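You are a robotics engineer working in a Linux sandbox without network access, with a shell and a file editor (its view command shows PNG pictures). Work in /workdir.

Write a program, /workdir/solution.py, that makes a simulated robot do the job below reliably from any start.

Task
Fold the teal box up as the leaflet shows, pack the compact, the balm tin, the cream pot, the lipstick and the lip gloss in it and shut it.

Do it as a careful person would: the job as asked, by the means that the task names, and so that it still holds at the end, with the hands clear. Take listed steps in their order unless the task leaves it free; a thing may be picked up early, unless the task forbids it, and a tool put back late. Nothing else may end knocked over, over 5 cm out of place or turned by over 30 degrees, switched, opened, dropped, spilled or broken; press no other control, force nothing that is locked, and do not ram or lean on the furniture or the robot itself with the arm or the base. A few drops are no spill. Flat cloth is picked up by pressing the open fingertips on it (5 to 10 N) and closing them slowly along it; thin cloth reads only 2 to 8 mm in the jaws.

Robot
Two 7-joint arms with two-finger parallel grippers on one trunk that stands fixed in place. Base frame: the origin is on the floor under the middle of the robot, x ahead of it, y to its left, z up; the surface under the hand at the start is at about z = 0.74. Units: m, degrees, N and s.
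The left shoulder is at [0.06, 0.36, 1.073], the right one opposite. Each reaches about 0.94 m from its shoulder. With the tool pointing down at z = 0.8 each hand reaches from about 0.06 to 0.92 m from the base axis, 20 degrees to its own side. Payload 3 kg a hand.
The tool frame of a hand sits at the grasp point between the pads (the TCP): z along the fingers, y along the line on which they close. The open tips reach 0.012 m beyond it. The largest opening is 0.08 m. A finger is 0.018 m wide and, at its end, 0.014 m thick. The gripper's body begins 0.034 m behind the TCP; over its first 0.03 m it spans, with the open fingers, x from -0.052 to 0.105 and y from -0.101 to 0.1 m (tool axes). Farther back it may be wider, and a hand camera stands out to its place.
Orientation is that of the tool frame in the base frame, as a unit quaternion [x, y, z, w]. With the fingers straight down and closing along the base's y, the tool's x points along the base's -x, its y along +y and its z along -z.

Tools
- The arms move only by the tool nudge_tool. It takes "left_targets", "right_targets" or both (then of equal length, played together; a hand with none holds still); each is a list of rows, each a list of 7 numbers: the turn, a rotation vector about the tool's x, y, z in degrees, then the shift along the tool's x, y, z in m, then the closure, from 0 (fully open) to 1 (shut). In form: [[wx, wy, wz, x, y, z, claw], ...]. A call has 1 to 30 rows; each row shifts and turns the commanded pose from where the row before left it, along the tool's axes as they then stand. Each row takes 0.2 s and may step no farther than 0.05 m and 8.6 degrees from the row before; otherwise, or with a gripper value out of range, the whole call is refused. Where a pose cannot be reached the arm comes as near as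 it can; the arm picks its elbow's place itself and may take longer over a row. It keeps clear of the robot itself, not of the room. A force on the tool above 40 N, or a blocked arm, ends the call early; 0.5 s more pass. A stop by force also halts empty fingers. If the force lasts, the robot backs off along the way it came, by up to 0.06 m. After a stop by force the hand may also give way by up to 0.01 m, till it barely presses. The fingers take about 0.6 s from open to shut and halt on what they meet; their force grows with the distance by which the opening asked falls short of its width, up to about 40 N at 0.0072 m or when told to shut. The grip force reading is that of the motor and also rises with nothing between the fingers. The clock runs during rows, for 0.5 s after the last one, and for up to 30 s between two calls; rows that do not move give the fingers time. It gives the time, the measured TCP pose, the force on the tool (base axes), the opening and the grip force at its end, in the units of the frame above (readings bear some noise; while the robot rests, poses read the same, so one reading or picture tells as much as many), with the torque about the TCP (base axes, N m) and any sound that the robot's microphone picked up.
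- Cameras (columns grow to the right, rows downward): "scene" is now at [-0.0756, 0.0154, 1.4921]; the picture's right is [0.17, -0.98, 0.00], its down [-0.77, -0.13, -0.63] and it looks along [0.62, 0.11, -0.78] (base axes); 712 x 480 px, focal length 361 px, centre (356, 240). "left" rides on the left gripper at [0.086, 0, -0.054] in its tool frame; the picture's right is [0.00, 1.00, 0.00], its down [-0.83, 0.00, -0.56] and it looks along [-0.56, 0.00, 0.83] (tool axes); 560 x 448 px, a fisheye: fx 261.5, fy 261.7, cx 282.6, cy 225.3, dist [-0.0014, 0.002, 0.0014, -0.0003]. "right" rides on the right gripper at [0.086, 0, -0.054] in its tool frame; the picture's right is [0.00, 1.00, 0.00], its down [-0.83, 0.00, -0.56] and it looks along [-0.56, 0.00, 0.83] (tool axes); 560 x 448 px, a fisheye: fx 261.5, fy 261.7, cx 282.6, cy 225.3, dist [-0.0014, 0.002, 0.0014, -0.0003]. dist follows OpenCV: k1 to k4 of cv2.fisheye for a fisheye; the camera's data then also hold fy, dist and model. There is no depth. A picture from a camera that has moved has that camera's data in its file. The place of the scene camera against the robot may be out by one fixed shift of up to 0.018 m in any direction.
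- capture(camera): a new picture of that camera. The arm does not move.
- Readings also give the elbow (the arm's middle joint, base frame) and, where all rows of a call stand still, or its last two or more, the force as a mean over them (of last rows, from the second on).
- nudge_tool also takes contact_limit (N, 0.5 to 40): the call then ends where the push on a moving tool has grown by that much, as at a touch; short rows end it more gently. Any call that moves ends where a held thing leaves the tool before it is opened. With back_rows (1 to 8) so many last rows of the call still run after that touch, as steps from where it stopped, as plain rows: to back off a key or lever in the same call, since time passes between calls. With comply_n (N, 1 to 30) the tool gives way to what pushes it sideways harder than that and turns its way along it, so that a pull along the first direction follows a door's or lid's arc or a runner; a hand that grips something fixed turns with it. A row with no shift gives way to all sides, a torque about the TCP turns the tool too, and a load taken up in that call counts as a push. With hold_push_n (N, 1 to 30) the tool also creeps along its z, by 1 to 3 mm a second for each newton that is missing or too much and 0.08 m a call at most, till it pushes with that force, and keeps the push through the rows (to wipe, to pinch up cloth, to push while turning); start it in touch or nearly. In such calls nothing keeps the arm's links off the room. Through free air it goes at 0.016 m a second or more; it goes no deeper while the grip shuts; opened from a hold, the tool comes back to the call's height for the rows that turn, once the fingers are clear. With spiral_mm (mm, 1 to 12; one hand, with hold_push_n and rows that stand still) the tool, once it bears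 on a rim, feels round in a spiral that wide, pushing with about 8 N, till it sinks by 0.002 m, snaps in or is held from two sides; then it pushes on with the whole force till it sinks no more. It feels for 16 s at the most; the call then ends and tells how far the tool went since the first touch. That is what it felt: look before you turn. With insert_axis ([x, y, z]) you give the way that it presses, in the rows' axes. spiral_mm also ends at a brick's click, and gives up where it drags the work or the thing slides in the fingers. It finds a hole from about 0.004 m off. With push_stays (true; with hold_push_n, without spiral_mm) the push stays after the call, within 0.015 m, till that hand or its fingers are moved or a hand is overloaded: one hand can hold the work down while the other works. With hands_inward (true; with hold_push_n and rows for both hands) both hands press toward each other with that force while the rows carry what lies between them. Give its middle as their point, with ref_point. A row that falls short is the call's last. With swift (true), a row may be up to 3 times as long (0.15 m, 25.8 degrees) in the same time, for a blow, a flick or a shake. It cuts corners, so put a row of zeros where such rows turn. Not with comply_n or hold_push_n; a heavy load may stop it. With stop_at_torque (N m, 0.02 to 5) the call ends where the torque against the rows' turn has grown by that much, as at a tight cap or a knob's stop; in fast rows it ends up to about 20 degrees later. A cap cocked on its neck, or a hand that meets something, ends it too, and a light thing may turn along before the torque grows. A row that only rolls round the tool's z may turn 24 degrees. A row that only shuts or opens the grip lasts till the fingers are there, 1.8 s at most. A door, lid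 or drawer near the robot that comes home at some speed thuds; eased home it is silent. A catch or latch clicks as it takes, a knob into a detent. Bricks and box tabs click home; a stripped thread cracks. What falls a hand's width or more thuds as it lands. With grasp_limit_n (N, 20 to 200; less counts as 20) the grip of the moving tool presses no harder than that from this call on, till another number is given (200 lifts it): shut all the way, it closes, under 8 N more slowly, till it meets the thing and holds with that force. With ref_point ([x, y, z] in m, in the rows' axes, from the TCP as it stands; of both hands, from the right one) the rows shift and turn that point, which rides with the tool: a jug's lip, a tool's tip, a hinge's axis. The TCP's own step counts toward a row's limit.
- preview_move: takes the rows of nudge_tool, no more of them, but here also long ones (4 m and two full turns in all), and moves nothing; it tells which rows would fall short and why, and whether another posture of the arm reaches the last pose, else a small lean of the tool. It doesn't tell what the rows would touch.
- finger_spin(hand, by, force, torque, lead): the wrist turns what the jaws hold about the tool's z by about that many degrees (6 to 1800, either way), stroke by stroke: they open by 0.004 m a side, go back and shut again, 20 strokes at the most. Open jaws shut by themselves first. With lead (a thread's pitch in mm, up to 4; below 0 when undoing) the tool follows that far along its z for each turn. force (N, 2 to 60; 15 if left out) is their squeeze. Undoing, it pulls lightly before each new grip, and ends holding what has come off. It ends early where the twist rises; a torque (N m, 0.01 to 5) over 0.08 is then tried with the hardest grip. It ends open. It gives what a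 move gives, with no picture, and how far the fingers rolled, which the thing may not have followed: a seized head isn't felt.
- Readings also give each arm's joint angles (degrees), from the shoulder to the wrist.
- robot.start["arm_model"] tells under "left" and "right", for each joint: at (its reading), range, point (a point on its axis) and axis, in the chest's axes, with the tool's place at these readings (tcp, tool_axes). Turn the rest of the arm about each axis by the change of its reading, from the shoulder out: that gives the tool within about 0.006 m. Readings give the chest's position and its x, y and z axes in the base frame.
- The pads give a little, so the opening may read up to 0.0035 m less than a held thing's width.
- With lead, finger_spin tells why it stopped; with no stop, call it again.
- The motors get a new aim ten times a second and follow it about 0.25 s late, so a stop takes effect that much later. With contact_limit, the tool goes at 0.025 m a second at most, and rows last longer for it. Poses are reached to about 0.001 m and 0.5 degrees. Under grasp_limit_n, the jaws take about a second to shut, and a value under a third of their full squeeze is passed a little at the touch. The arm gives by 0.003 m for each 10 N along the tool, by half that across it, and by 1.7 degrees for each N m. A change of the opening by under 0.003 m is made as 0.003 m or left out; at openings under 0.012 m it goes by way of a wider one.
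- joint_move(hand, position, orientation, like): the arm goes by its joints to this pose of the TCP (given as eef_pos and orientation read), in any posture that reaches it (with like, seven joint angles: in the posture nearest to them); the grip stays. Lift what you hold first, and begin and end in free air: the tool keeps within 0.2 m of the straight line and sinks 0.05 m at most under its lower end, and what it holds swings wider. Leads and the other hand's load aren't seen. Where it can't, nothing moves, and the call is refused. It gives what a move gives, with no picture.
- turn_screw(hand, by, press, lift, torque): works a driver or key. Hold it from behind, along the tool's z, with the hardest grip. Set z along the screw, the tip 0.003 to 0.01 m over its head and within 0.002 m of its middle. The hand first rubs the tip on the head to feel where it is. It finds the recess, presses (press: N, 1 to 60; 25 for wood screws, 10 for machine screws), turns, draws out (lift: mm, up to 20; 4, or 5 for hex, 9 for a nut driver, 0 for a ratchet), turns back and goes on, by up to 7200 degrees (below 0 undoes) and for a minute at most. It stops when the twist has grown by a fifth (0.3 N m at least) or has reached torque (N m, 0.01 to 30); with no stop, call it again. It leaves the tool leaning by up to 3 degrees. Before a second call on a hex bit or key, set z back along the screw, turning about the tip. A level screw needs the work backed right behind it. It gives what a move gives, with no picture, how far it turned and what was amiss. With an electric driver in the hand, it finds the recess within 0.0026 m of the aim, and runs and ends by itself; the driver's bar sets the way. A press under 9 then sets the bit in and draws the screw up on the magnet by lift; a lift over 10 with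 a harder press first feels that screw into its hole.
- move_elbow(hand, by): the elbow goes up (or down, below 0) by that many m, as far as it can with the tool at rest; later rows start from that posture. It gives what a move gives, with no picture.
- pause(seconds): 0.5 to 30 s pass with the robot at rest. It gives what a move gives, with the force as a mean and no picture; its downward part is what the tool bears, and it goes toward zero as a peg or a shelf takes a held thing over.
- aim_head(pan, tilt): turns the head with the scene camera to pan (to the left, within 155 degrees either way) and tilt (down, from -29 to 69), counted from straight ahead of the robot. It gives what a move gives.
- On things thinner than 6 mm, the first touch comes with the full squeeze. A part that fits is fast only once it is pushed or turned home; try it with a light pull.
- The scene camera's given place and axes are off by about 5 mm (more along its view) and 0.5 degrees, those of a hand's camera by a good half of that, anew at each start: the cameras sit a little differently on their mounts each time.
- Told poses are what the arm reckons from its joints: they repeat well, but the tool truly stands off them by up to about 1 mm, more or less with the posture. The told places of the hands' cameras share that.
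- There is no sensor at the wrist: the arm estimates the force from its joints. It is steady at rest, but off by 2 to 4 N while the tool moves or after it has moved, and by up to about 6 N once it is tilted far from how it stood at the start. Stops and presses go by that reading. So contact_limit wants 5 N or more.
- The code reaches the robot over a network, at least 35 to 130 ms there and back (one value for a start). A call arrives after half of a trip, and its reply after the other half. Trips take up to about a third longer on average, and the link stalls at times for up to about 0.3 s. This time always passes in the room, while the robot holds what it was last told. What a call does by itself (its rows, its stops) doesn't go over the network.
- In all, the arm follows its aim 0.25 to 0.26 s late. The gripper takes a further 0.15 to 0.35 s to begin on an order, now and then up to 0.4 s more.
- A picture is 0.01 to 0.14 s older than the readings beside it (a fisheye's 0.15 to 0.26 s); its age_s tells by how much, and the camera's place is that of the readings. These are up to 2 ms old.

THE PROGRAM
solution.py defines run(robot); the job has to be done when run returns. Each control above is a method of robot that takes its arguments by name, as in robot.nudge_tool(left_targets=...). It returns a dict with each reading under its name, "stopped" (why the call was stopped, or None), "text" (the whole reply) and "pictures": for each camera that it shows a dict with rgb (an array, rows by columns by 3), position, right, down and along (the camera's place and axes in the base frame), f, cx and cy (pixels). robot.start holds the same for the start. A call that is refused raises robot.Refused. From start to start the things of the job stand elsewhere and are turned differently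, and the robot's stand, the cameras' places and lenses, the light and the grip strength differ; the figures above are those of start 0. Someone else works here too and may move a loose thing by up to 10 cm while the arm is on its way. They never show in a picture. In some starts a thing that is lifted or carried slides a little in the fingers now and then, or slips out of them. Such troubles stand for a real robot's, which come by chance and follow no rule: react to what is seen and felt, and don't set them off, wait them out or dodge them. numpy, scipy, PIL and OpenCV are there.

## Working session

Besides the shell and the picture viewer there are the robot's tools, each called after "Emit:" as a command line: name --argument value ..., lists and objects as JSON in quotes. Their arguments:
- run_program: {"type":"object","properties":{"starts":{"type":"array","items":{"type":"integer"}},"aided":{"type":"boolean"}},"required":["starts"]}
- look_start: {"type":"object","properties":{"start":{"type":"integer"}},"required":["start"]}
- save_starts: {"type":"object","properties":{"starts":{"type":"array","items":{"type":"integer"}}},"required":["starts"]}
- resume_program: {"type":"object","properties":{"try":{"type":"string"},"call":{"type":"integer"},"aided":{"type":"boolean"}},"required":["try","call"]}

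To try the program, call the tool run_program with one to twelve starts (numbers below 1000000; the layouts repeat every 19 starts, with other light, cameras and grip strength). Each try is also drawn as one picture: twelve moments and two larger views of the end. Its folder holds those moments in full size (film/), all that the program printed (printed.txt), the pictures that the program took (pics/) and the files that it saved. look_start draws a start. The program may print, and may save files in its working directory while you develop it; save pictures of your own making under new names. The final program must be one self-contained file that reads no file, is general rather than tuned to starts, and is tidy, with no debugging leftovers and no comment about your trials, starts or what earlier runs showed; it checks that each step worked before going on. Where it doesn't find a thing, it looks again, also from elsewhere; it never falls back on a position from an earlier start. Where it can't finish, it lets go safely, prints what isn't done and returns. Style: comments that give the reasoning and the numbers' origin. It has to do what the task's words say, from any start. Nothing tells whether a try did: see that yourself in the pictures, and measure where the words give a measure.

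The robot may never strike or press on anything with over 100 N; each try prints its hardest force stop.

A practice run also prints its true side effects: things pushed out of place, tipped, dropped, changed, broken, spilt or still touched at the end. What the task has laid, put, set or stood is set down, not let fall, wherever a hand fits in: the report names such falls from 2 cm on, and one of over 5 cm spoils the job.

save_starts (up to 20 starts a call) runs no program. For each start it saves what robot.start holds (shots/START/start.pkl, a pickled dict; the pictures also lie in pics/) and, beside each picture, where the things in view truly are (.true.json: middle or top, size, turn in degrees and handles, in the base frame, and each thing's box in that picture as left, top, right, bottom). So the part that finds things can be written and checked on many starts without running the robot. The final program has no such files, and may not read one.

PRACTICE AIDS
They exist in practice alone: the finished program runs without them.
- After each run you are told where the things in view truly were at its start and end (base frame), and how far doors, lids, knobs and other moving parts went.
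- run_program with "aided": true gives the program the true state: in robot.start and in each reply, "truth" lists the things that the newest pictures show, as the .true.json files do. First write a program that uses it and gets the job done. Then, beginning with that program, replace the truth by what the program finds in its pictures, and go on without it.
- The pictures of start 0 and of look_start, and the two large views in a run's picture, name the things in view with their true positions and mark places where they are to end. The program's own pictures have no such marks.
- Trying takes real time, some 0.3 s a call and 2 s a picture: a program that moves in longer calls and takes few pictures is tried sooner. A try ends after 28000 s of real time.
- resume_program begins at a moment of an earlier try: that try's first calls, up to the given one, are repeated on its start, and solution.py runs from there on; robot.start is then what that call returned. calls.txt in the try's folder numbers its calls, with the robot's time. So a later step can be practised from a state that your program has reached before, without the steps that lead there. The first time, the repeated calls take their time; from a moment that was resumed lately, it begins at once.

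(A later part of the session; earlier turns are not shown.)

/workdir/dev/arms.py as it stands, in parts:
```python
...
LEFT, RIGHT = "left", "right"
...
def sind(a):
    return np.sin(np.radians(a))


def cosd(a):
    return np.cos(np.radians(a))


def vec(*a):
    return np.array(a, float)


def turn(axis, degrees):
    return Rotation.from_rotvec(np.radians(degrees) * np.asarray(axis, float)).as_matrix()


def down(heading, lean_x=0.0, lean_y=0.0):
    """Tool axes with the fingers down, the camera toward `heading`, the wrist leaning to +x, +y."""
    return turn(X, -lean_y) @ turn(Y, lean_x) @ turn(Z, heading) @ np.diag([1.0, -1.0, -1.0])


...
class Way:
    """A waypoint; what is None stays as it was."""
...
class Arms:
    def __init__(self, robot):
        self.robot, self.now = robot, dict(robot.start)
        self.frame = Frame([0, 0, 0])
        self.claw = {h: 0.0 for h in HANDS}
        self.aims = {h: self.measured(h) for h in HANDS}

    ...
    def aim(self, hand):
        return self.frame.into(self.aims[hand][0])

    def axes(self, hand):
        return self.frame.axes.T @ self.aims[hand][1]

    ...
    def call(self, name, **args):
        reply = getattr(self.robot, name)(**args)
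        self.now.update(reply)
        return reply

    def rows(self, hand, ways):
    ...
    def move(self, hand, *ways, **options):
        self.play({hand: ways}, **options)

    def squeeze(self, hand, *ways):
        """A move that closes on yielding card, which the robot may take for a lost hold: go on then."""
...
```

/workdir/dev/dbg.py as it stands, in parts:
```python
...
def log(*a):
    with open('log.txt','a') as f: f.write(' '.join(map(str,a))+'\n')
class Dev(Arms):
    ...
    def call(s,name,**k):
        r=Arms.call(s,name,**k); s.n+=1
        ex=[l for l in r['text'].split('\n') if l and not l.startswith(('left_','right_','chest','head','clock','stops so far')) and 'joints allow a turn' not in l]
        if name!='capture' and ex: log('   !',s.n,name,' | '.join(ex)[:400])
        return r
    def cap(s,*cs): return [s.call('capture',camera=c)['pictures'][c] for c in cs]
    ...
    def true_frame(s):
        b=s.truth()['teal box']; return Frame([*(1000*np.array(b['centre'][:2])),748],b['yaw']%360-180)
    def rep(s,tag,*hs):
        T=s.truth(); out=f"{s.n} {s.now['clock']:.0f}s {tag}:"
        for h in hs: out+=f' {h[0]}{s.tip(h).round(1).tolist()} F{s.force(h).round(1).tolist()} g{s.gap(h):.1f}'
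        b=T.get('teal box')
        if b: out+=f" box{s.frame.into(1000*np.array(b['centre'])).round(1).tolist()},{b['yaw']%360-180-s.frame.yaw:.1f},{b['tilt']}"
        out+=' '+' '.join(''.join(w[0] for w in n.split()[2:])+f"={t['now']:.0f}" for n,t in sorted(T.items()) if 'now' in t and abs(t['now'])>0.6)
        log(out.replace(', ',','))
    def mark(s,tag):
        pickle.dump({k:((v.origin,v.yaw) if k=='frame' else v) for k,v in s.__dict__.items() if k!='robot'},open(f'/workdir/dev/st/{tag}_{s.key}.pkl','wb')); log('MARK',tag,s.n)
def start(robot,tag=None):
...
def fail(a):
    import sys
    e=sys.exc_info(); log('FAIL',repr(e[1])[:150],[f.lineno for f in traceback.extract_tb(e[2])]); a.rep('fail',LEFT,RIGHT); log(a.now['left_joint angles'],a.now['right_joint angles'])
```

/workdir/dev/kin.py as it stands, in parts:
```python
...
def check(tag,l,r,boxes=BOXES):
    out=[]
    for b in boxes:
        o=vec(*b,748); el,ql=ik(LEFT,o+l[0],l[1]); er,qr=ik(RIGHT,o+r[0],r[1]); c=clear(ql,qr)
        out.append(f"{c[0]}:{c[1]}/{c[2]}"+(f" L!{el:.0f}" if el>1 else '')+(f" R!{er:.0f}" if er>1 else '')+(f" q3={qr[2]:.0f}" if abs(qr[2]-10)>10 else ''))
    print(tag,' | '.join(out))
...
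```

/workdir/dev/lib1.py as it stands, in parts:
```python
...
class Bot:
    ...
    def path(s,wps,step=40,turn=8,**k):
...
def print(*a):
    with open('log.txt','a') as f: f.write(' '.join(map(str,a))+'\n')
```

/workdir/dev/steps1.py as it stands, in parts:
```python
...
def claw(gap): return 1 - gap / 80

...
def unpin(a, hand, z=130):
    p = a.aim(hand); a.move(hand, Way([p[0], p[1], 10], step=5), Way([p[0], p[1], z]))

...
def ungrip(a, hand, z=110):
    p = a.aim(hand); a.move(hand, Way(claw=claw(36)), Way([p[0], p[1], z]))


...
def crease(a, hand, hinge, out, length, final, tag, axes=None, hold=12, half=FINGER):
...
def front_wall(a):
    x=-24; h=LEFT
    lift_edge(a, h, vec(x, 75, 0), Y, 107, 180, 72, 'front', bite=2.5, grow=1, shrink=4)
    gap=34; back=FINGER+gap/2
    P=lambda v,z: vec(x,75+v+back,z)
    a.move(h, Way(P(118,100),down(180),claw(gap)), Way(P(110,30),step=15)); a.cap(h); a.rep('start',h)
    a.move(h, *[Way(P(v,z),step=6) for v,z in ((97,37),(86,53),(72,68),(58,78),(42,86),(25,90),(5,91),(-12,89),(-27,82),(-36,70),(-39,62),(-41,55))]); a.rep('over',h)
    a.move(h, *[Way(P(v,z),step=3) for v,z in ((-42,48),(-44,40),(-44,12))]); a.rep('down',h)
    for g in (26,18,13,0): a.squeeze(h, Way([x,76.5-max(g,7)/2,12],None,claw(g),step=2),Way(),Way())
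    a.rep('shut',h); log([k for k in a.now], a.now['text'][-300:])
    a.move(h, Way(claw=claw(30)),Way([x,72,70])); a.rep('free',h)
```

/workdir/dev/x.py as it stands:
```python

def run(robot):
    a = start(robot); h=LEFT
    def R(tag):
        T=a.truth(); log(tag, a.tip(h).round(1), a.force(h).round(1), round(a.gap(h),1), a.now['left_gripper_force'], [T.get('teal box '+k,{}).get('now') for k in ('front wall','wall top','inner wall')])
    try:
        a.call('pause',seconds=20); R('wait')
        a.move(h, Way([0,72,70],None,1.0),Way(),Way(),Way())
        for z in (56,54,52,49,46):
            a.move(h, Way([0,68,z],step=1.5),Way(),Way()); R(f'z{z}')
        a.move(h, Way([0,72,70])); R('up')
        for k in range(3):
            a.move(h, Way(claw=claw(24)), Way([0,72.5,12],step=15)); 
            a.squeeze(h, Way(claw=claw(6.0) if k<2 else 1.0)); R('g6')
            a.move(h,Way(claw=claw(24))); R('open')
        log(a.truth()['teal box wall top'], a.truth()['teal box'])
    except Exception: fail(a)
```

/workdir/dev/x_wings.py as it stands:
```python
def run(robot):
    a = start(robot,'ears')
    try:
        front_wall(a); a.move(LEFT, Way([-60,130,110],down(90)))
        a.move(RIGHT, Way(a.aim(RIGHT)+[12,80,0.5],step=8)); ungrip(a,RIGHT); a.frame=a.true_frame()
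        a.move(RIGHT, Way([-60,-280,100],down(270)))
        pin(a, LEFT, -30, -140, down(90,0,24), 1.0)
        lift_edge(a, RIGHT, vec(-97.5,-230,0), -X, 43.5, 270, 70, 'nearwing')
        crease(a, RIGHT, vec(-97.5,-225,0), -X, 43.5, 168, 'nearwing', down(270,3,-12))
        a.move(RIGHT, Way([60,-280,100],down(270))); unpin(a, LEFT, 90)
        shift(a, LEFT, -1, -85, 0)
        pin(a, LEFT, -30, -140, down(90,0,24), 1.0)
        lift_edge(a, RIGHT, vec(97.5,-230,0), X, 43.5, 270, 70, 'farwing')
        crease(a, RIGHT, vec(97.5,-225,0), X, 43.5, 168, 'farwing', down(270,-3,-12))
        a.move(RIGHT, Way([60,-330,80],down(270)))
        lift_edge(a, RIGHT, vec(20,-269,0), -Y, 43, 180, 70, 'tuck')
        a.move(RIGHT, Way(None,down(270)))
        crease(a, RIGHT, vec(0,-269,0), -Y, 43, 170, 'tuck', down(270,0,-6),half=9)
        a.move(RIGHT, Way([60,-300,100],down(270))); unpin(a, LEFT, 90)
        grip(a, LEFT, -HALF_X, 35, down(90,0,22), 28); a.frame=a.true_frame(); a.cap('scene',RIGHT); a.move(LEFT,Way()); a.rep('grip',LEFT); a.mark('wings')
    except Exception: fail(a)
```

Emit:
resume_program --try "027_start6" --call 97 --aided true

```text
start 6: the program ran to its end; ended at 318 s after 17 calls; force stops 0; side effects: none; picture: runs/028_start6/film.png
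truly, at the start (base frame, m): teal box middle [0.638, -0.144, 0.749], turned -180.0 degrees; compact middle [0.734, 0.107, 0.757], turned -66.0 degrees; teal box inside top [0.638, -0.145, 0.75], turned -180.0 degrees; balm tin middle [0.85, 0.175, 0.749], turned -155.0 degrees; cream pot middle [0.644, 0.188, 0.76], turned -36.0 degrees; lipstick middle [0.771, 0.266, 0.758], turned 73.0 degrees; lip gloss middle [0.509, 0.221, 0.757], turned 168.0 degrees; kit board middle [0.63, -0.155, 0.744], turned -90.0 degrees; teal box back wall middle [0.638, -0.244, 0.749], turned to -0.0 degrees (shut 90.0, open 0.0); teal box left side middle [0.765, -0.144, 0.749], turned to 0.0 degrees (shut 90.0, open 0.0); teal box front wall middle [0.638, -0.043, 0.749], turned to -0.0 degrees (shut 90.0, open 0.0); teal box wall top middle [0.638, -0.014, 0.749], turned to -0.0 degrees (shut 90.0, open 0.0); teal box left back ear middle [0.765, -0.243, 0.749], turned to 0.0 degrees (shut 90.0, open 0.0); teal box right side middle [0.511, -0.144, 0.749], turned to 0.0 degrees (shut 90.0, open 0.0); teal box left front ear middle [0.765, -0.042, 0.749], turned to -0.0 degrees (shut 90.0, open 0.0); teal box inner wall middle [0.638, 0.013, 0.749], turned to -0.0 degrees (shut 90.0, open 0.0)
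truly, at the end (base frame, m): teal box middle [0.584, -0.174, 0.749], turned 179.0 degrees; compact middle [0.735, 0.107, 0.757], turned -66.0 degrees; teal box inside top [0.584, -0.175, 0.75], turned 179.0 degrees; balm tin middle [0.85, 0.175, 0.749], turned -155.0 degrees; cream pot middle [0.645, 0.188, 0.76], turned -36.0 degrees; lipstick middle [0.772, 0.266, 0.758], turned 73.0 degrees; lip gloss middle [0.51, 0.221, 0.757], turned 168.0 degrees; teal box front wall middle [0.585, -0.099, 0.775], turned to 89.5 degrees (shut 90.0, open 0.0); teal box inner wall middle [0.585, -0.104, 0.776], turned to 91.0 degrees (shut 90.0, open 0.0); teal box wall top middle [0.585, -0.101, 0.801], turned to 88.2 degrees (shut 90.0, open 0.0); teal box left front ear middle [0.657, -0.102, 0.775], turned to 89.6 degrees (shut 90.0, open 0.0); teal box right front ear middle [0.513, -0.1, 0.775], turned to 89.6 degrees (shut 90.0, open 0.0); kit board middle [0.631, -0.155, 0.744], turned -90.0 degrees; teal box left side middle [0.685, -0.175, 0.775], turned to 89.7 degrees (shut 90.0, open 0.0); teal box right side middle [0.483, -0.172, 0.775], turned to 90.3 degrees (shut 90.0, open 0.0); teal box lid flap middle [0.58, -0.464, 0.749], turned to 0.0 degrees (shut 90.0, open 0.0)
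truly, parts that move: teal box back wall turns from 90 (shut) to 0 (open) degrees: -0 at the start, -0.1 to -0 on the way, -0.1 at the end; teal box left side turns from 90 (shut) to 0 (open) degrees: 0 at the start, 0 to 89.7 on the way, 89.7 at the end; teal box front wall turns from 90 (shut) to 0 (open) degrees: -0 at the start, -0 to 90.5 on the way, 89.5 at the end; teal box wall top turns from 90 (shut) to 0 (open) degrees: -0 at the start, -0 to 88.8 on the way, 88.2 at the end; teal box left back ear turns from 90 (shut) to 0 (open) degrees: 0 at the start, 0 to 83.9 on the way, 83.8 at the end; teal box right side turns from 90 (shut) to 0 (open) degrees: 0 at the start, 0 to 90.3 on the way, 90.3 at the end; teal box left front ear turns from 90 (shut) to 0 (open) degrees: -0 at the start, -0 to 89.6 on the way, 89.6 at the end; teal box inner wall turns from 90 (shut) to 0 (open) degrees: -0 at the start, -0 to 105.2 on the way, 91 at the end
```

```bash
cd /workdir && cut -c1-630 runs/028_start6/log.txt
```

```text
wait [-0.8 72.1 74.7] [ 1.3 -0.4  0.2] 30.4 0.0 [89.5, 80.2, 98.9]
z56 [ 0.1 68.2 56.5] [ 1.2 -0.9  0.2] 0.0 28.8 [89.5, 80.2, 98.9]
z54 [-0.1 68.  54.7] [ 1.8 -1.5  1.1] 0.0 29.0 [89.5, 82.0, 97.2]
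   ! 5 nudge_tool heard: click, click
z52 [-0.2 67.6 54.4] [ 0.4 -0.5  4.5] 0.0 29.2 [89.5, 88.3, 90.9]
z49 [ 0.2 67.2 54.1] [-1.2 -1.2  9.9] 0.0 28.9 [90.2, 88.3, 90.9]
z46 [ 0.2 66.9 53.9] [-2.9  0.4 15.6] 0.0 29.8 [90.5, 88.4, 90.8]
up [-0.2 72.  69.7] [ 0.1 -1.7 -0.1] 0.0 29.7 [89.5, 88.4, 90.8]
g6 [ 0.4 72.5 12.3] [ 1.6 -1.2  0.6] 6.6 2.4 [89.5, 88.7, 91.7]
open [ 0.4 72.5 12.3] [ 1.4 -1.1  0.4] 23.4 0.2 [89.5, 88.1, 91.1]
g6 [ 0.4 72.5 12.3] [ 1.3 -1.2  0.3] 6.6 5.9 [89.5, 88.7, 91.8]
open [ 0.4 72.5 12.3] [ 1.3 -1.2  0.3] 23.4 0.1 [89.5, 88.0, 91.2]
g6 [ 0.4 72.5 12.3] [ 1.2 -1.2  0.4] 6.3 41.6 [89.5, 88.8, 91.7]
open [ 0.4 72.5 12.3] [ 1.2 -1.2  0.4] 24.5 0.1 [89.5, 88.2, 91.0]
{'name': 'teal box wall top', 'centre': [0.585, -0.101, 0.801], 'moves': 'turns', 'axis': [1.0, -0.01, 0.0], 'pivot': [0.585, -0.099, 0.801], 'now': 88.2, 'shut_open': [90.0, 0.0]} {'name': 'teal box', 'centre': [0.584, -0.174, 0.749], 'size': [0.202, 0.149, 0.002], 'yaw': 179.0, 'tilt': 0, 'foot_top_z': [0.748, 0.75]}
```

```bash
cd /workdir
python - <<'E'
s=open('/workdir/dev/arms.py').read()
s=s.replace("""        self.now.update(reply)
""","""        self.now.update(reply)
        self.clicks += sum(line.count("click") for line in reply["text"].splitlines() if line.startswith("heard"))
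""").replace("""        self.claw = {h: 0.0""","""        self.clicks = 0
        self.claw = {h: 0.0""")
open('/workdir/dev/arms.py','w').write(s)
s=open('/workdir/dev/steps1.py').read()
s=s.replace("; log([k for k in a.now], a.now['text'][-300:])","")
s+='''
def latch(a):
    h=LEFT
    for k in range(4):
        a.move(h, Way([0,72.5,68],None,claw(24)), Way(), Way([0,72.5,20],step=15))
        a.squeeze(h, Way(claw=claw(6.0))); a.rep('g6',h)
        a.move(h, Way(claw=claw(24)), Way([0,72,64])); a.move(h, Way(claw=1.0),Way([0,68,58]),Way([0,68,50],step=1.5),Way(),Way([0,70,68],step=8)); a.rep('pressed',h)
        if a.clicks>=2: return
'''
open('/workdir/dev/steps1.py','w').write(s)
s=open('/workdir/dev/x_wings.py').read()
s=s.replace("start(robot,'ears')","start(robot)").replace("front_wall(a);","latch(a);")
s=s.replace("a.mark('wings')\n","""a.mark('wings')
        def lidpt(bw,phi,x,r,n): return vec(x,-74.5-51.5*cosd(bw)-r*cosd(phi)+n*sind(phi),0.85+51.5*sind(bw)+r*sind(phi)+n*cosd(phi))
        G=lambda bw,phi: Way(lidpt(bw,phi,95,80,27),down(270,0,-35+phi),step=12)
        a.move(RIGHT, Way([95,-250,100],down(270,0,-35),claw(36)), G(0,0), Way(claw=1.0)); a.rep('wing',RIGHT)
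        for bw,phi in ((10,10),(20,20),(30,30),(40,38),(50,45),(60,52),(70,58),(80,64),(90,70)):
            a.move(RIGHT,G(bw,phi)); a.rep(f'{bw},{phi}',RIGHT)
        a.cap('scene'); a.call('pause',seconds=12)
        a.move(RIGHT,G(80,64),G(70,58),G(60,52),G(50,45),Way(claw=claw(36)),Way(lidpt(50,45,95,130,100))); a.rep('rest'); a.cap('scene'); a.call('pause',seconds=3); a.rep('rest'); a.mark('back')
""")
open('/workdir/dev/x.py','w').write(s)
E
cat dev/arms.py dev/dbg.py dev/steps1.py dev/x.py > solution.py; cat dev/kin.py
```

```text
import numpy as np, pickle, sys
sys.path.insert(0,'/workdir/dev')
from arms import *
from scipy.optimize import least_squares
AM=pickle.load(open('/workdir/shots/0/start.pkl','rb'))['arm_model']
def fk(h,q):
    m=AM[h]; M=np.eye(3); t=np.array([0,0,1.073]); pts=[]; axs=[]
    for a,p,d in zip(m['axis'],m['point'],np.array(q)-m['at']):
        a=np.array(a)/np.linalg.norm(a); Rj=cv2.Rodrigues(a*np.radians(d))[0]; p=np.array(p)
        pts.append(t+M@p); axs.append(M@a); t=t+M@(p-Rj@p); M=M@Rj
    T=M@np.array(m['tool_axes']).T
    return 1000*(t+M@np.array(m['tcp']))+12*T[:,2],T,1000*np.array(pts),np.array(axs)
def ik(h,tip,M,mg=1):
    m=AM[h]; lo,hi=np.array(m['range']).T; best=None
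    for d7 in (0,-100,100):
        q0=np.array([20,20,5,120,0,40,d7],float)
        def f(q):
            a,B,_,_=fk(h,q); return np.r_[a-tip,(B-M).ravel()*200,(q[2]-10)*0.005]
        r=least_squares(f,q0,bounds=(lo+mg,hi-mg),max_nfev=40); e=np.linalg.norm(r.fun[:-1])
        if best is None or e<best[0]: best=(e,r.x)
        if e<0.5: break
    return best
def spheres(h,q):
    tip,T,P,A=fk(h,q); S=[]
    inward=np.sign(fk(h,AM[h]['at'])[3][5][1])*(1 if h==RIGHT else -1)*A[5]
    w=P[5]; f=A[4]*np.sign(A[4]@(w-P[3]))
    for s,b,r in ((30,0,50),(82,0,50),(0,220,55),(52,180,40),(80,140,30),(85,110,30),(90,80,30),(95,50,30),(-9,0,50)): S.append((w+s*inward-b*f,r,'link5'))
    for k in np.linspace(0,1,5): S.append((P[1]+(P[3]-P[1])*k,75,'upper'))
    for z in (760,850,950): S.append((np.r_[P[1][:2],z],85,'base'))
    zz=-(w-tip)@T[:,2]
    for z in (zz+35,zz,zz-35,zz-70): S.append((tip-z*T[:,2],46,'link6'))
    for y in np.linspace(-81,81,9):
        for z in (66,83,100): S.append((tip+T@vec(0,y,-z),22,'hand'))
    for z in (70,84): S.append((tip+T@vec(-38,0,-z),19,'block'))
    for x,z,r in ((92,77,20),(65,90,12),(45,98,12)): S.append((tip+T@vec(x,0,-z),r,'cam'))
    for z,r in ((10,12),(32,22)): S.append((tip-z*T[:,2],r,'finger'))
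    return S
def clear(ql,qr):
    a,b=spheres(LEFT,ql),spheres(RIGHT,qr)
    D=np.linalg.norm(np.array([s[0] for s in a])[:,None]-np.array([s[0] for s in b]),axis=2)-np.array([s[1] for s in a])[:,None]-np.array([s[1] for s in b])
    i,j=np.unravel_index(D.argmin(),D.shape); return int(D.min()),a[i][2],b[j][2]
BOXES=[(400,-224),(465,-274),(465,-74),(540,-274),(580,-174),(560,-74)]
def check(tag,l,r,boxes=BOXES):
    out=[]
    for b in boxes:
        o=vec(*b,748); el,ql=ik(LEFT,o+l[0],l[1]); er,qr=ik(RIGHT,o+r[0],r[1]); c=clear(ql,qr)
        out.append(f"{c[0]}:{c[1]}/{c[2]}"+(f" L!{el:.0f}" if el>1 else '')+(f" R!{er:.0f}" if er>1 else '')+(f" q3={qr[2]:.0f}" if abs(qr[2]-10)>10 else ''))
    print(tag,' | '.join(out))
if __name__=='__main__':
    print(AM[RIGHT]['range'],AM[LEFT]['range'])
    print(clear([48.8, 19.7, 8.0, 123.0, 5.8, 41.9, 52.2],[8.2, 9.7, 2.5, 146.9, -2.5, 20.6, -77.2]),clear([36.7, 33.2, 2.7, 98.0, 4.1, 55.1, 35.6],[-1.2, 36.5, 14.1, 102.3, -14.1, 40.0, -68.5]),clear([31.5, 47.5, 20.9, 107.3, -6.8, 12.9, -38.0],[3.8, 18.3, 5.3, 147.4, 29.0, 14.3, -19.0]))
    check('near lift',((-165,50,0),down(90,3)),((30,-112,0),down(180,8)))
    check('near hi',((-135,50,90),down(90,3)),((30,-112,0),down(180,8)))
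    check('near held',((-79,50,24),down(90,3)),((30,-112,0),down(180,8)))
    check('far held',((-30,112,0),down(180,8)),((79,-50,24),down(270,-3)))
    check('far held2',((-30,112,0),down(180,0)),((79,-50,24),down(270,-3,-12)))
    check('roll',((-30,60,20),down(180)),((101,-35,18),down(270,0,-10)))
    check('roll',((-30,60,20),down(180)),((101,-45,18),down(270,0,-20)))
```

```bash
cd /workdir/dev && cat > /tmp/k.py <<'E'
import sys; sys.path.insert(0,'/workdir/dev')
from kin import *
def lidpt(bw,phi,x,r,n): return vec(x,-74.5-51.5*cosd(bw)-r*cosd(phi)+n*sind(phi),0.85+51.5*sind(bw)+r*sind(phi)+n*cosd(phi))
B=[(516,-94),(430,-194),(430,0),(560,-190)]
for l in (22,32):
  for bw,phi in ((0,0),(50,45),(90,70)):
    check(f'{l} {bw}',((-101,35,28),down(90,0,l)),(lidpt(bw,phi,95,80,27),down(270,0,-35+phi)),B)
E
python /tmp/k.py
```

```text
22 0 253:block/hand q3=44 | 187:hand/base q3=48 | 253:block/hand q3=53 | 253:block/hand q3=34
22 50 136:link6/link5 | 124:link6/link5 | 156:link6/link5 | 121:link6/link5
22 90 38:link6/link5 | 40:link6/link5 | 54:link6/link5 | 25:link6/link5
32 0 266:block/hand q3=44 | 195:hand/base q3=48 | 266:block/hand q3=53 | 266:block/hand q3=34
32 50 171:link6/link5 | 160:link6/link5 | 179:block/hand | 157:link6/link5
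32 90 76:link6/link5 | 79:link6/link5 | 93:link6/link5 | 62:link6/link5
```

```bash
cd /workdir && sed -i 's/down(90,0,22), 28/down(90,0,26), 30/' dev/x.py && cat dev/arms.py dev/dbg.py dev/steps1.py dev/x.py > solution.py && grep -c latch solution.py
```

```text
2
```

Emit:
resume_program --try "025_start6" --call 80 --aided true

```text
start 6: the program ran to its end; ended at 421 s after 65 calls; force stops 0; side effects: flat box right side is still touched; picture: runs/029_start6/film.png
truly, at the start (base frame, m): teal box middle [0.638, -0.144, 0.749], turned -180.0 degrees; compact middle [0.734, 0.107, 0.757], turned -66.0 degrees; teal box inside top [0.638, -0.145, 0.75], turned -180.0 degrees; balm tin middle [0.85, 0.175, 0.749], turned -155.0 degrees; cream pot middle [0.644, 0.188, 0.76], turned -36.0 degrees; lipstick middle [0.771, 0.266, 0.758], turned 73.0 degrees; lip gloss middle [0.509, 0.221, 0.757], turned 168.0 degrees; kit board middle [0.63, -0.155, 0.744], turned -90.0 degrees; teal box back wall middle [0.638, -0.244, 0.749], turned to -0.0 degrees (shut 90.0, open 0.0); teal box left side middle [0.765, -0.144, 0.749], turned to 0.0 degrees (shut 90.0, open 0.0); teal box front wall middle [0.638, -0.043, 0.749], turned to -0.0 degrees (shut 90.0, open 0.0); teal box wall top middle [0.638, -0.014, 0.749], turned to -0.0 degrees (shut 90.0, open 0.0); teal box left back ear middle [0.765, -0.243, 0.749], turned to 0.0 degrees (shut 90.0, open 0.0); teal box right side middle [0.511, -0.144, 0.749], turned to 0.0 degrees (shut 90.0, open 0.0); teal box left front ear middle [0.765, -0.042, 0.749], turned to -0.0 degrees (shut 90.0, open 0.0); teal box inner wall middle [0.638, 0.013, 0.749], turned to -0.0 degrees (shut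 90.0, open 0.0)
truly, at the end (base frame, m): teal box middle [0.517, -0.095, 0.75], turned 178.0 degrees; compact middle [0.735, 0.107, 0.757], turned -66.0 degrees; teal box inside top [0.517, -0.096, 0.751], turned 178.0 degrees; cream pot middle [0.645, 0.187, 0.76], turned -36.0 degrees; lipstick middle [0.772, 0.266, 0.758], turned 73.0 degrees; lip gloss middle [0.51, 0.22, 0.757], turned 168.0 degrees; teal box right side middle [0.416, -0.092, 0.775], turned to 91.0 degrees (shut 90.0, open 0.0); teal box right front ear middle [0.448, -0.02, 0.774], turned to 89.6 degrees (shut 90.0, open 0.0); teal box inner wall middle [0.519, -0.025, 0.777], turned to 90.5 degrees (shut 90.0, open 0.0); teal box wall top middle [0.518, -0.022, 0.802], turned to 88.7 degrees (shut 90.0, open 0.0); teal box front wall middle [0.519, -0.02, 0.776], turned to 89.5 degrees (shut 90.0, open 0.0); teal box right back ear middle [0.442, -0.166, 0.774], turned to 88.2 degrees (shut 90.0, open 0.0); teal box left lid wing middle [0.608, -0.265, 0.84], turned to 90.6 degrees (shut 90.0, open 0.0); teal box lid flap middle [0.509, -0.313, 0.876], turned to 100.7 degrees (shut 90.0, open 0.0); teal box back wall middle [0.514, -0.191, 0.765], turned to 34.7 degrees (shut 90.0, open 0.0); teal box left front ear middle [0.591, -0.025, 0.777], turned to 89.6 degrees (shut 90.0, open 0.0)
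truly, parts that move: teal box back wall turns from 90 (shut) to 0 (open) degrees: -0 at the start, -0.3 to 34.7 on the way, 34.7 at the end; teal box left side turns from 90 (shut) to 0 (open) degrees: 0 at the start, 0 to 89.8 on the way, 89.8 at the end; teal box front wall turns from 90 (shut) to 0 (open) degrees: -0 at the start, -0 to 89.7 on the way, 89.5 at the end; teal box wall top turns from 90 (shut) to 0 (open) degrees: -0 at the start, -0 to 88.7 on the way, 88.7 at the end; teal box left back ear turns from 90 (shut) to 0 (open) degrees: 0 at the start, 0 to 89.1 on the way, 89.1 at the end; teal box right side turns from 90 (shut) to 0 (open) degrees: 0 at the start, 0 to 91.5 on the way, 91 at the end; teal box left front ear turns from 90 (shut) to 0 (open) degrees: -0 at the start, -0 to 89.6 on the way, 89.6 at the end; teal box inner wall turns from 90 (shut) to 0 (open) degrees: -0 at the start, -0 to 105.2 on the way, 90.5 at the end
```

```bash
cd /workdir && grep -v -e wing\ [0-9tlh] -e tuck\ [0-9tlh] runs/029_start6/log.txt | cut -c1-200
```

```text
2 254s g6: l[-0.1,72.1,19.9] F[2.3,-2.4,1.2] g6.3 box[0.0,0.0,1.0],0.0,0 fw=90 iw=104 lbe=84 ls=90 rfe=90 rs=90 wt=76
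   ! 4 nudge_tool heard: click, click
4 258s pressed: l[0.5,69.5,67.8] F[1.6,-0.3,0.8] g0.0 box[1.0,0.0,1.0],0.0,0 fw=90 iw=90 lbe=84 ls=90 rfe=90 rs=90 wt=89
18 302s nearwing rest: box[0.0,0.0,1.0],0.0,0 iw=90 lbe=84 ls=90 rbe=84 rfe=90 rlw=102 rs=90
22 311s drag: l[-185.5,-0.7,17.8] F[1.6,-0.9,0.3] g1.8 box[-85.0,0.5,1.0],0.0,0 fw=90 iw=90 lbe=84 rbe=84 rfe=90 rs=90 wt=89
33 346s farwing rest: box[2.0,-0.9,1.0],0.0,0 iw=90 lbe=84 llw=103 ls=90 rbe=84 rlw=102 rs=90
44 381s tuck rest: box[0.0,0.0,1.0],0.0,0 iw=90 lbe=84 llw=103 ls=90 lf=101 rbe=84 rlw=102 rs=90
50 388s grip: l[-101.4,34.6,29.6] F[0.6,-1.9,-1.1] g1.8 box[0.0,0.0,1.0],0.0,0 fw=90 iw=90 lfe=90 llw=103 lf=101 rbe=84 rfe=90 rs=90 wt=89
MARK wings 50
51 392s wing: r[95.2,-207.4,27.9] F[2.2,-2.8,2.3] g1.8 box[-2.0,-0.1,1.0],0.0,0 fw=90 iw=90 lbe=84 llw=90 lf=101 rbe=84 rfe=90 rs=90 wt=89
52 394s 10,10: r[95.8,-200.8,50.3] F[1.4,-1.6,-0.4] g1.8 box[-1.0,-0.0,2.0],0.0,1 fw=90 iw=90 lbe=84 llw=90 l=3 lf=101 rbe=84 rfe=90 rs=91 wt=89
53 394s 20,20: r[96.1,-190.7,71.7] F[4.1,-4.1,-2.0] g1.8 box[0.0,0.0,3.0],0.0,1 fw=90 iw=90 lbe=84 llw=90 l=5 lf=101 rbe=84 rfe=90 rs=90 wt=89
54 395s 30,30: r[95.9,-176.8,89.7] F[3.2,-4.3,-1.4] g1.8 box[-0.0,1.0,2.0],0.0,1 fw=90 iw=90 lbe=84 llw=90 l=5 lf=101 rbe=85 rfe=90 rs=90 wt=89
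55 396s 40,38: r[95.6,-161.7,105.2] F[2.8,-4.5,-1.0] g1.8 box[-1.1,2.0,2.0],0.0,1 fw=90 iw=90 lbe=85 llw=89 l=4 lf=101 rbe=88 rfe=90 rs=92 wt=89
56 397s 50,45: r[95.6,-147.2,116.4] F[2.2,-3.1,0.5] g1.8 box[-1.1,2.0,2.0],0.0,1 fw=90 iw=90 lbe=86 llw=90 l=2 lf=101 rbe=89 rfe=90 rs=92 wt=89
57 398s 60,52: r[96.1,-129.6,125.8] F[2.9,-4.7,0.7] g1.8 box[-1.1,2.0,2.0],1.0,1 fw=90 iw=90 lbe=87 llw=90 l=-1 lf=101 rbe=89 rfe=90 rs=92 wt=89
58 400s 70,58: r[96.1,-114.2,132.6] F[2.1,-3.8,-0.5] g1.8 box[-1.1,2.0,2.0],1.0,1 fw=90 iw=90 lbe=88 llw=90 l=-4 lf=101 rbe=89 rfe=90 rs=92 wt=89
59 401s 80,64: r[96.2,-96.8,137.0] F[2.0,-4.6,1.6] g1.8 box[-1.1,2.0,2.0],1.0,1 fw=90 iw=90 lbe=88 llw=89 l=-7 lf=101 rbe=89 rfe=90 rs=92 wt=89
60 402s 90,70: r[96.0,-78.7,139.0] F[4.2,-3.9,3.7] g1.8 box[-1.1,2.0,2.0],1.0,1 fw=90 iw=90 lbe=89 llw=90 l=-10 lf=101 rbe=89 rfe=90 rs=91 wt=89
63 417s rest: box[0.0,0.0,2.0],0.0,1 bw=35 fw=90 iw=90 lfe=90 llw=91 lf=101 rbe=88 rfe=90 rs=91 wt=89
65 421s rest: box[0.0,0.0,2.0],0.0,1 bw=35 fw=90 iw=90 lfe=90 llw=91 lf=101 rbe=88 rfe=90 rs=91 wt=89
MARK back 65
```

```bash
cd /workdir && cp dev/x.py dev/x_back.py && cat > dev/x.py <<'E'

def lidpt(bw,phi,x,r,n): return vec(x,-74.5-51.5*cosd(bw)-r*cosd(phi)+n*sind(phi),0.85+51.5*sind(bw)+r*sind(phi)+n*cosd(phi))
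def push(phi,x=10):
    bw=np.interp(phi,[0,45,125],[0,45,88]); l=np.interp(phi,[15,35,60,120,180],[-35,-45,-45,-25,-10])
    u,s=vec(0,sind(l),cosd(l)),vec(0,cosd(l),-sind(l))
    c=lidpt(bw,phi,x,143,-0.85)-15*u if phi<45 else lidpt(bw,phi,x,128,-0.85)
    return Way(c-9*s,down(270,0,l),step=12)
def run(robot):
    a = start(robot,'back')
    try:
        ungrip(a,LEFT); a.frame=a.true_frame(); a.rep('free')
        a.move(LEFT,Way([-20,80,90],down(90,0,40),1.0),Way([-20,70,65]),Way([-20,70,55],step=1.5)); a.rep('pin',LEFT)
        w=push(15); a.move(RIGHT,Way([60,-330,170],None,1.0),Way(w.at+[0,-30,30],w.axes),w)
        for p0 in range(15,135,15):
            a.move(RIGHT,*[push(p) for p in (p0+5,p0+10,p0+15)]); a.rep(f'{p0+15}',RIGHT)
            if p0 in (30,90): a.cap('scene')
        a.move(RIGHT,push(140),push(145)); a.move(LEFT,Way([-20,85,70],step=5),Way([-40,220,120],down(90))); a.cap('scene'); a.rep('left off'); a.mark('half')
        for p in (150,155,160,164,168,172,176,179,181,183):
            a.move(RIGHT,push(p-2),push(p)); a.rep(f'{p}',RIGHT)
        a.move(RIGHT,Way(a.aim(RIGHT)+[0,0,60],step=6),Way([60,-200,220])); a.cap('scene'); a.call('pause',seconds=1); a.rep('up'); a.call('pause',seconds=20); a.rep('later')
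    except Exception: fail(a)
E
cat dev/arms.py dev/dbg.py dev/steps1.py dev/x.py > solution.py; tail -1 runs/029_start6/calls.txt
```

```text
145 421.0 s pause
```

Emit:
resume_program --try "029_start6" --call 145 --aided true

```text
start 6: the program ran to its end; ended at 483 s after 30 calls; force stops 0; side effects: none; picture: runs/030_start6/film.png
truly, at the start (base frame, m): teal box middle [0.638, -0.144, 0.749], turned -180.0 degrees; compact middle [0.734, 0.107, 0.757], turned -66.0 degrees; teal box inside top [0.638, -0.145, 0.75], turned -180.0 degrees; balm tin middle [0.85, 0.175, 0.749], turned -155.0 degrees; cream pot middle [0.644, 0.188, 0.76], turned -36.0 degrees; lipstick middle [0.771, 0.266, 0.758], turned 73.0 degrees; lip gloss middle [0.509, 0.221, 0.757], turned 168.0 degrees; kit board middle [0.63, -0.155, 0.744], turned -90.0 degrees; teal box back wall middle [0.638, -0.244, 0.749], turned to -0.0 degrees (shut 90.0, open 0.0); teal box left side middle [0.765, -0.144, 0.749], turned to 0.0 degrees (shut 90.0, open 0.0); teal box front wall middle [0.638, -0.043, 0.749], turned to -0.0 degrees (shut 90.0, open 0.0); teal box wall top middle [0.638, -0.014, 0.749], turned to -0.0 degrees (shut 90.0, open 0.0); teal box left back ear middle [0.765, -0.243, 0.749], turned to 0.0 degrees (shut 90.0, open 0.0); teal box right side middle [0.511, -0.144, 0.749], turned to 0.0 degrees (shut 90.0, open 0.0); teal box left front ear middle [0.765, -0.042, 0.749], turned to -0.0 degrees (shut 90.0, open 0.0); teal box inner wall middle [0.638, 0.013, 0.749], turned to -0.0 degrees (shut 90.0, open 0.0)
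truly, at the end (base frame, m): teal box middle [0.521, -0.086, 0.749], turned -180.0 degrees; compact middle [0.735, 0.107, 0.757], turned -66.0 degrees; teal box inside top [0.521, -0.087, 0.75], turned -180.0 degrees; balm tin middle [0.85, 0.175, 0.749], turned -155.0 degrees; cream pot middle [0.645, 0.187, 0.76], turned -36.0 degrees; lipstick middle [0.772, 0.266, 0.758], turned 73.0 degrees; lip gloss middle [0.51, 0.22, 0.757], turned 168.0 degrees; teal box wall top middle [0.52, -0.014, 0.801], turned to 88.7 degrees (shut 90.0, open 0.0); teal box front wall middle [0.52, -0.011, 0.775], turned to 89.5 degrees (shut 90.0, open 0.0); teal box right front ear middle [0.449, -0.014, 0.774], turned to 89.6 degrees (shut 90.0, open 0.0); teal box inner wall middle [0.52, -0.017, 0.776], turned to 90.5 degrees (shut 90.0, open 0.0); teal box lid flap middle [0.52, -0.052, 0.878], turned to 100.4 degrees (shut 90.0, open 0.0); teal box lid middle [0.521, -0.116, 0.849], turned to 54.9 degrees (shut 90.0, open 0.0); teal box right lid wing middle [0.427, -0.1, 0.837], turned to 102.1 degrees (shut 90.0, open 0.0); teal box right side middle [0.42, -0.087, 0.775], turned to 91.0 degrees (shut 90.0, open 0.0); teal box left back ear middle [0.595, -0.158, 0.775], turned to 89.2 degrees (shut 90.0, open 0.0)
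truly, parts that move: teal box back wall turns from 90 (shut) to 0 (open) degrees: -0 at the start, -0.3 to 90.5 on the way, 90.5 at the end; teal box left side turns from 90 (shut) to 0 (open) degrees: 0 at the start, 0 to 89.8 on the way, 89.4 at the end; teal box front wall turns from 90 (shut) to 0 (open) degrees: -0 at the start, -0 to 90.4 on the way, 89.5 at the end; teal box wall top turns from 90 (shut) to 0 (open) degrees: -0 at the start, -0 to 88.7 on the way, 88.7 at the end; teal box left back ear turns from 90 (shut) to 0 (open) degrees: 0 at the start, 0 to 89.2 on the way, 89.2 at the end; teal box right side turns from 90 (shut) to 0 (open) degrees: 0 at the start, 0 to 91.5 on the way, 91 at the end; teal box left front ear turns from 90 (shut) to 0 (open) degrees: -0 at the start, -0 to -0 on the way, -0 at the end; teal box inner wall turns from 90 (shut) to 0 (open) degrees: -0 at the start, -0 to 105.2 on the way, 90.5 at the end
```

```bash
cd /workdir && cut -c1-200 runs/030_start6/log.txt
```

```text
66 423s free: box[0.0,0.0,1.0],0.0,0 fw=90 iw=90 lbe=85 llw=91 lf=101 rbe=88 rfe=90 rs=91 wt=89
67 425s pin: l[-19.3,70.2,58.2] F[1.2,-0.6,9.1] g0.0 box[0.0,0.0,1.0],0.0,0 fw=90 iw=90 llw=91 ls=89 lf=101 rbe=88 rfe=90 rs=91 wt=89
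69 431s 30: r[10.5,-239.8,80.6] F[0.1,0.5,0.1] g0.0 box[0.0,0.0,1.0],0.0,0 fw=90 iw=90 llw=91 ls=89 lf=101 rfe=90 rlw=102 rs=91 wt=89
70 433s 45: r[9.7,-208.9,120.9] F[1.1,-0.8,-0.1] g0.0 box[0.0,0.0,1.0],0.0,0 fw=90 iw=90 llw=91 ls=89 lf=101 rfe=90 rlw=102 rs=91 wt=89
72 434s 60: r[10.1,-177.1,146.1] F[0.8,-1.8,0.0] g0.0 box[0.0,0.0,1.0],0.0,0 fw=90 iw=90 llw=91 l=2 lf=101 rfe=90 rlw=102 rs=91 wt=89
73 436s 75: r[10.3,-140.2,164.0] F[-0.4,-1.4,0.2] g0.0 box[1.0,0.0,1.0],0.0,0 fw=90 iw=90 llw=91 l=4 lf=101 rfe=90 rlw=102 rs=91 wt=89
74 438s 90: r[9.6,-101.2,172.5] F[0.2,-0.8,-0.4] g0.0 box[1.0,0.0,1.0],0.0,0 fw=90 iw=90 llw=91 l=6 lf=101 rfe=90 rlw=102 rs=91 wt=89
75 440s 105: r[9.5,-61.4,170.5] F[1.4,-1.3,0.8] g0.0 box[1.0,0.0,1.0],0.0,0 fw=90 iw=90 llw=91 l=9 lf=101 rfe=90 rlw=102 rs=91 wt=89
77 442s 120: r[9.3,-23.5,160.4] F[1.0,-0.4,1.3] g0.0 box[1.0,0.0,2.0],0.0,1 fw=90 iw=90 llw=91 l=27 lf=101 rfe=90 rlw=102 rs=91 wt=89
78 443s 135: r[9.6,5.5,140.3] F[-0.4,-1.2,1.2] g0.0 box[1.0,0.0,2.0],0.0,1 fw=90 iw=90 llw=91 l=44 lf=101 rfe=90 rlw=102 rs=91 wt=89
81 446s left off: box[1.9,2.1,1.0],1.0,0 bw=90 fw=90 iw=90 llw=91 ls=89 l=54 lf=101 rfe=90 rlw=102 wt=89
MARK half 81
82 448s 150: r[9.5,24.8,114.4] F[0.6,-0.3,1.5] g0.0 box[2.9,3.1,1.0],2.0,0 bw=90 fw=90 iw=90 llw=91 ls=89 l=59 lf=101 rfe=90 rlw=102 wt=89
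83 448s 155: r[9.4,30.2,105.0] F[-0.3,-0.5,2.4] g0.0 box[2.9,4.1,1.0],2.0,0 bw=90 fw=90 iw=90 llw=91 ls=89 l=64 lf=101 rfe=90 rlw=102 wt=89
84 449s 160: r[10.1,34.6,95.1] F[-0.0,1.0,2.3] g0.0 box[3.8,5.1,1.0],2.0,0 bw=90 fw=90 iw=90 llw=91 ls=89 l=69 lf=101 rfe=90 rlw=102 wt=89
85 450s 164: r[10.2,37.0,86.1] F[0.8,0.8,2.6] g0.0 box[3.8,6.1,1.0],2.0,0 bw=90 fw=90 iw=90 llw=91 ls=89 l=73 lf=101 rfe=90 rlw=102 wt=89
86 451s 168: r[9.9,39.4,77.5] F[0.7,0.8,1.8] g0.0 box[2.7,8.1,1.0],2.0,0 fw=90 iw=90 llw=91 ls=89 l=77 lf=101 rfe=90 rlw=102 wt=89
87 452s 172: r[10.0,41.5,69.8] F[-0.3,0.2,1.5] g0.0 box[3.7,9.1,1.0],2.0,0 fw=90 iw=90 llw=91 ls=89 l=82 lf=100 rfe=90 rlw=102 wt=89
88 453s 176: r[9.9,41.9,61.0] F[-0.0,0.1,1.8] g0.0 box[3.7,9.1,1.0],2.0,0 fw=90 iw=90 llw=91 ls=89 l=87 lf=100 rfe=90 rlw=102 wt=89
89 454s 179: r[9.9,42.4,54.2] F[0.4,1.5,0.9] g0.0 box[3.7,9.1,1.0],2.0,0 fw=90 iw=90 llw=91 ls=89 l=91 lf=100 rfe=90 rlw=102 wt=89
90 455s 181: r[10.1,42.2,50.9] F[-0.7,1.1,3.8] g0.0 box[3.7,9.1,1.0],2.0,0 fw=90 iw=90 llw=91 ls=89 l=93 lf=102 rfe=90 rlw=102 wt=89
91 456s 183: r[10.0,42.3,50.7] F[-3.8,-0.6,12.8] g0.0 box[3.7,9.1,1.0],2.0,0 fw=90 iw=90 llw=91 ls=89 l=92 lf=102 rfe=90 rlw=102 wt=89
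94 463s up: box[3.7,9.1,1.0],2.0,0 fw=90 iw=90 lbe=89 l=55 lf=100 rfe=90 rlw=102 rs=91 wt=89
95 483s later: box[3.7,9.1,1.0],2.0,0 fw=90 iw=90 lbe=89 l=55 lf=100 rfe=90 rlw=102 rs=91 wt=89
```

```bash
cd /workdir && grep "tuck" runs/029_start6/log.txt | cut -c1-40
cat >> dev/steps1.py <<'E'

def lidpt(bw,phi,x,r,n): return vec(x,-74.5-51.5*cosd(bw)-r*cosd(phi)+n*sind(phi),0.85+51.5*sind(bw)+r*sind(phi)+n*cosd(phi))
def push(phi,x=10):
    bw=np.interp(phi,[0,45,100],[0,45,89]); l=np.interp(phi,[15,35,60,120,180],[-35,-45,-45,-25,-10])
    u,s=vec(0,sind(l),cosd(l)),vec(0,cosd(l),-sind(l))
    c=lidpt(bw,phi,x,143,-0.85)-15*u if phi<45 else lidpt(bw,phi,x,128,-0.85)
    return Way(c-9*s,down(270,0,l),step=12)
def tuck(al,t,d,g=50):
    l=max(0,np.degrees(np.arcsin(d*sind(t)/g))-al)
    H=vec(0,-74.5+143*cosd(al),52.4+143*sind(al)); F=H+d*vec(0,cosd(al-t),sind(al-t))+0.85*vec(0,-sind(al-t),cosd(al-t))
    return Way(F-g/2*vec(0,cosd(l),-sind(l)),down(180,0,l),claw(g),step=6)
E
cat > dev/x.py <<'E'

def run(robot):
    a = start(robot)
    try:
        a.aims[LEFT]=(a.aims[LEFT][0]-5*Z,a.aims[LEFT][1])
        a.move(RIGHT, Way(None,down(270)))
        crease(a, RIGHT, vec(0,-269,0), -Y, 43, 105, 'tuck', down(270,0,-6),half=9,hold=0.5)
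        a.move(RIGHT, Way([60,-300,100],down(270))); unpin(a, LEFT, 90); a.frame=a.true_frame()
        a.move(LEFT,Way([-20,80,90],down(90,0,40),1.0),Way([-20,70,65]),Way([-20,70,55],step=1.5)); a.rep('pin',LEFT); a.mark('tuck')
        G=lambda bw,phi: Way(lidpt(bw,phi,92,80,27),turn(X,-phi)@turn(Y,-11)@down(270,0,-35),step=12)
        w=G(0,0); a.move(RIGHT, Way(w.at-80*w.axes[:,2],w.axes,claw(36)), w, Way(claw=1.0)); a.rep('wing',RIGHT)
        a.move(RIGHT,*[G(*p) for p in ((10,10),(20,20),(30,30),(40,38),(50,45),(60,52),(70,58),(80,64),(88,70))]); a.cap('scene'); a.call('pause',seconds=6); a.rep('up',RIGHT,LEFT)
        w=G(40,38); a.move(RIGHT,G(80,64),G(70,58),G(60,52),G(50,45),w,Way(claw=claw(36)),Way(w.at-70*w.axes[:,2])); a.rep('rest'); a.mark('back')
        w=push(15); a.move(RIGHT,Way([60,-330,200],down(270,0,-20),1.0),Way(w.at+[0,-50,30],w.axes),w); a.rep('under',RIGHT); a.cap('scene')
    except Exception: fail(a)
E
cat > /tmp/k.py <<'E'
import sys; sys.path.insert(0,'/workdir/dev')
from kin import *
exec(open('/workdir/dev/steps1.py').read())
B=[(516,-94),(430,-194),(430,0),(560,-190)]
for p in ((50,50,28),(35,60,30),(22,104,30),(15,103,30),(6,94,12)):
    w=tuck(*p); print(w.at.round(1)); check(f'{p}',(w.at,w.axes),((0,-84,32),down(270,0,-35)),B)
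E
python /tmp/k.py
```

```text
37 353s tuck 0: r[20.4,-326.4,1.0] F[-2.
38 355s tuck 30: r[20.8,-319.3,23.2] F[0
39 357s tuck top: r[20.8,-294.0,43.7] F[
40 358s tuck lifted: box[2.0,0.1,1.0],0.
43 379s tuck held: r[-0.1,-246.2,8.2] F[
44 381s tuck rest: box[0.0,0.0,1.0],0.0,
[  0.   20.4 162.8]
(50, 50, 28) 31:hand/link5 q3=54 | 43:hand/link5 q3=59 | 64:hand/link6 q3=46 | 13:hand/link5 q3=50
[  0.   45.2 122.5]
(35, 60, 30) 51:hand/block q3=54 | 51:hand/block q3=59 | 51:hand/block q3=46 | 43:hand/link5 q3=50
[ 0.  38.8 82.3]
(22, 104, 30) 46:hand/block q3=54 | 46:hand/block q3=59 | 46:hand/block q3=46 | 46:hand/block q3=50
[ 0.  42.1 68.3]
(15, 103, 30) 54:hand/block q3=54 | 54:hand/block q3=59 | 54:hand/block q3=46 | 54:hand/block q3=50
[ 0.  44.2 58.8]
(6, 94, 12) 29:hand/block q3=54 | 29:hand/block q3=59 | 29:hand/block q3=46 | 29:hand/block q3=50
```

```bash
cd /workdir && python - <<'E'
s=open('dev/x.py').read()
if 'tuck(*p)' not in s:
  s=s.replace("    except Exception","""        a.move(RIGHT,*[push(p) for p in range(20,121,5)]); a.rep('120',RIGHT,LEFT); a.cap('scene')
        a.move(LEFT,Way([-20,85,70],step=5),Way([-20,240,130],down(90)),Way([0,260,200],down(180),claw(50)))
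        a.move(RIGHT,*[push(p) for p in range(125,166,5)]); a.cap('scene'); a.call('pause',seconds=4); a.rep('165',RIGHT)
        a.move(RIGHT,*[push(p) for p in range(160,119,-10)],Way([0,-140,170],down(270,0,-35),0.0),Way([0,-125,34])); a.cap('scene');a.move(RIGHT,Way([0,-83.5,32],step=5)); a.rep('backed',RIGHT); a.mark('backed')
        w=tuck(58,50,28); a.move(LEFT,Way(w.at+[0,0,25]),w); a.cap(LEFT)
        for p in ((50,52,28),(42,55,29),(35,62,30),(30,80,30),(25,98,30),(20,106,30),(15,104,30),(10,98,20),(6,93,12)):
            a.move(LEFT,tuck(*p)); a.rep(f'{p}',LEFT)
        a.move(LEFT,Way(a.aim(LEFT)+[0,6,30],step=6)); a.rep('off',LEFT); a.call('pause',seconds=5); a.rep('off',LEFT)
        a.move(RIGHT,Way([0,-120,40]),Way([40,-240,160],down(270)))
        a.move(LEFT,Way([0,45,85],down(180),1.0),Way(),Way(),Way([0,45,49],step=3),Way()); a.rep('press',LEFT)
        a.move(LEFT,Way([0,45,90],step=5),Way([0,200,200])); a.cap('scene'); a.call('pause',seconds=1); a.rep('up'); a.call('pause',seconds=30); a.rep('later')
    except Exception""")
open('dev/x.py','w').write(s)
E
cat dev/arms.py dev/dbg.py dev/steps1.py dev/x.py > solution.py
```

```text
(no output)
```

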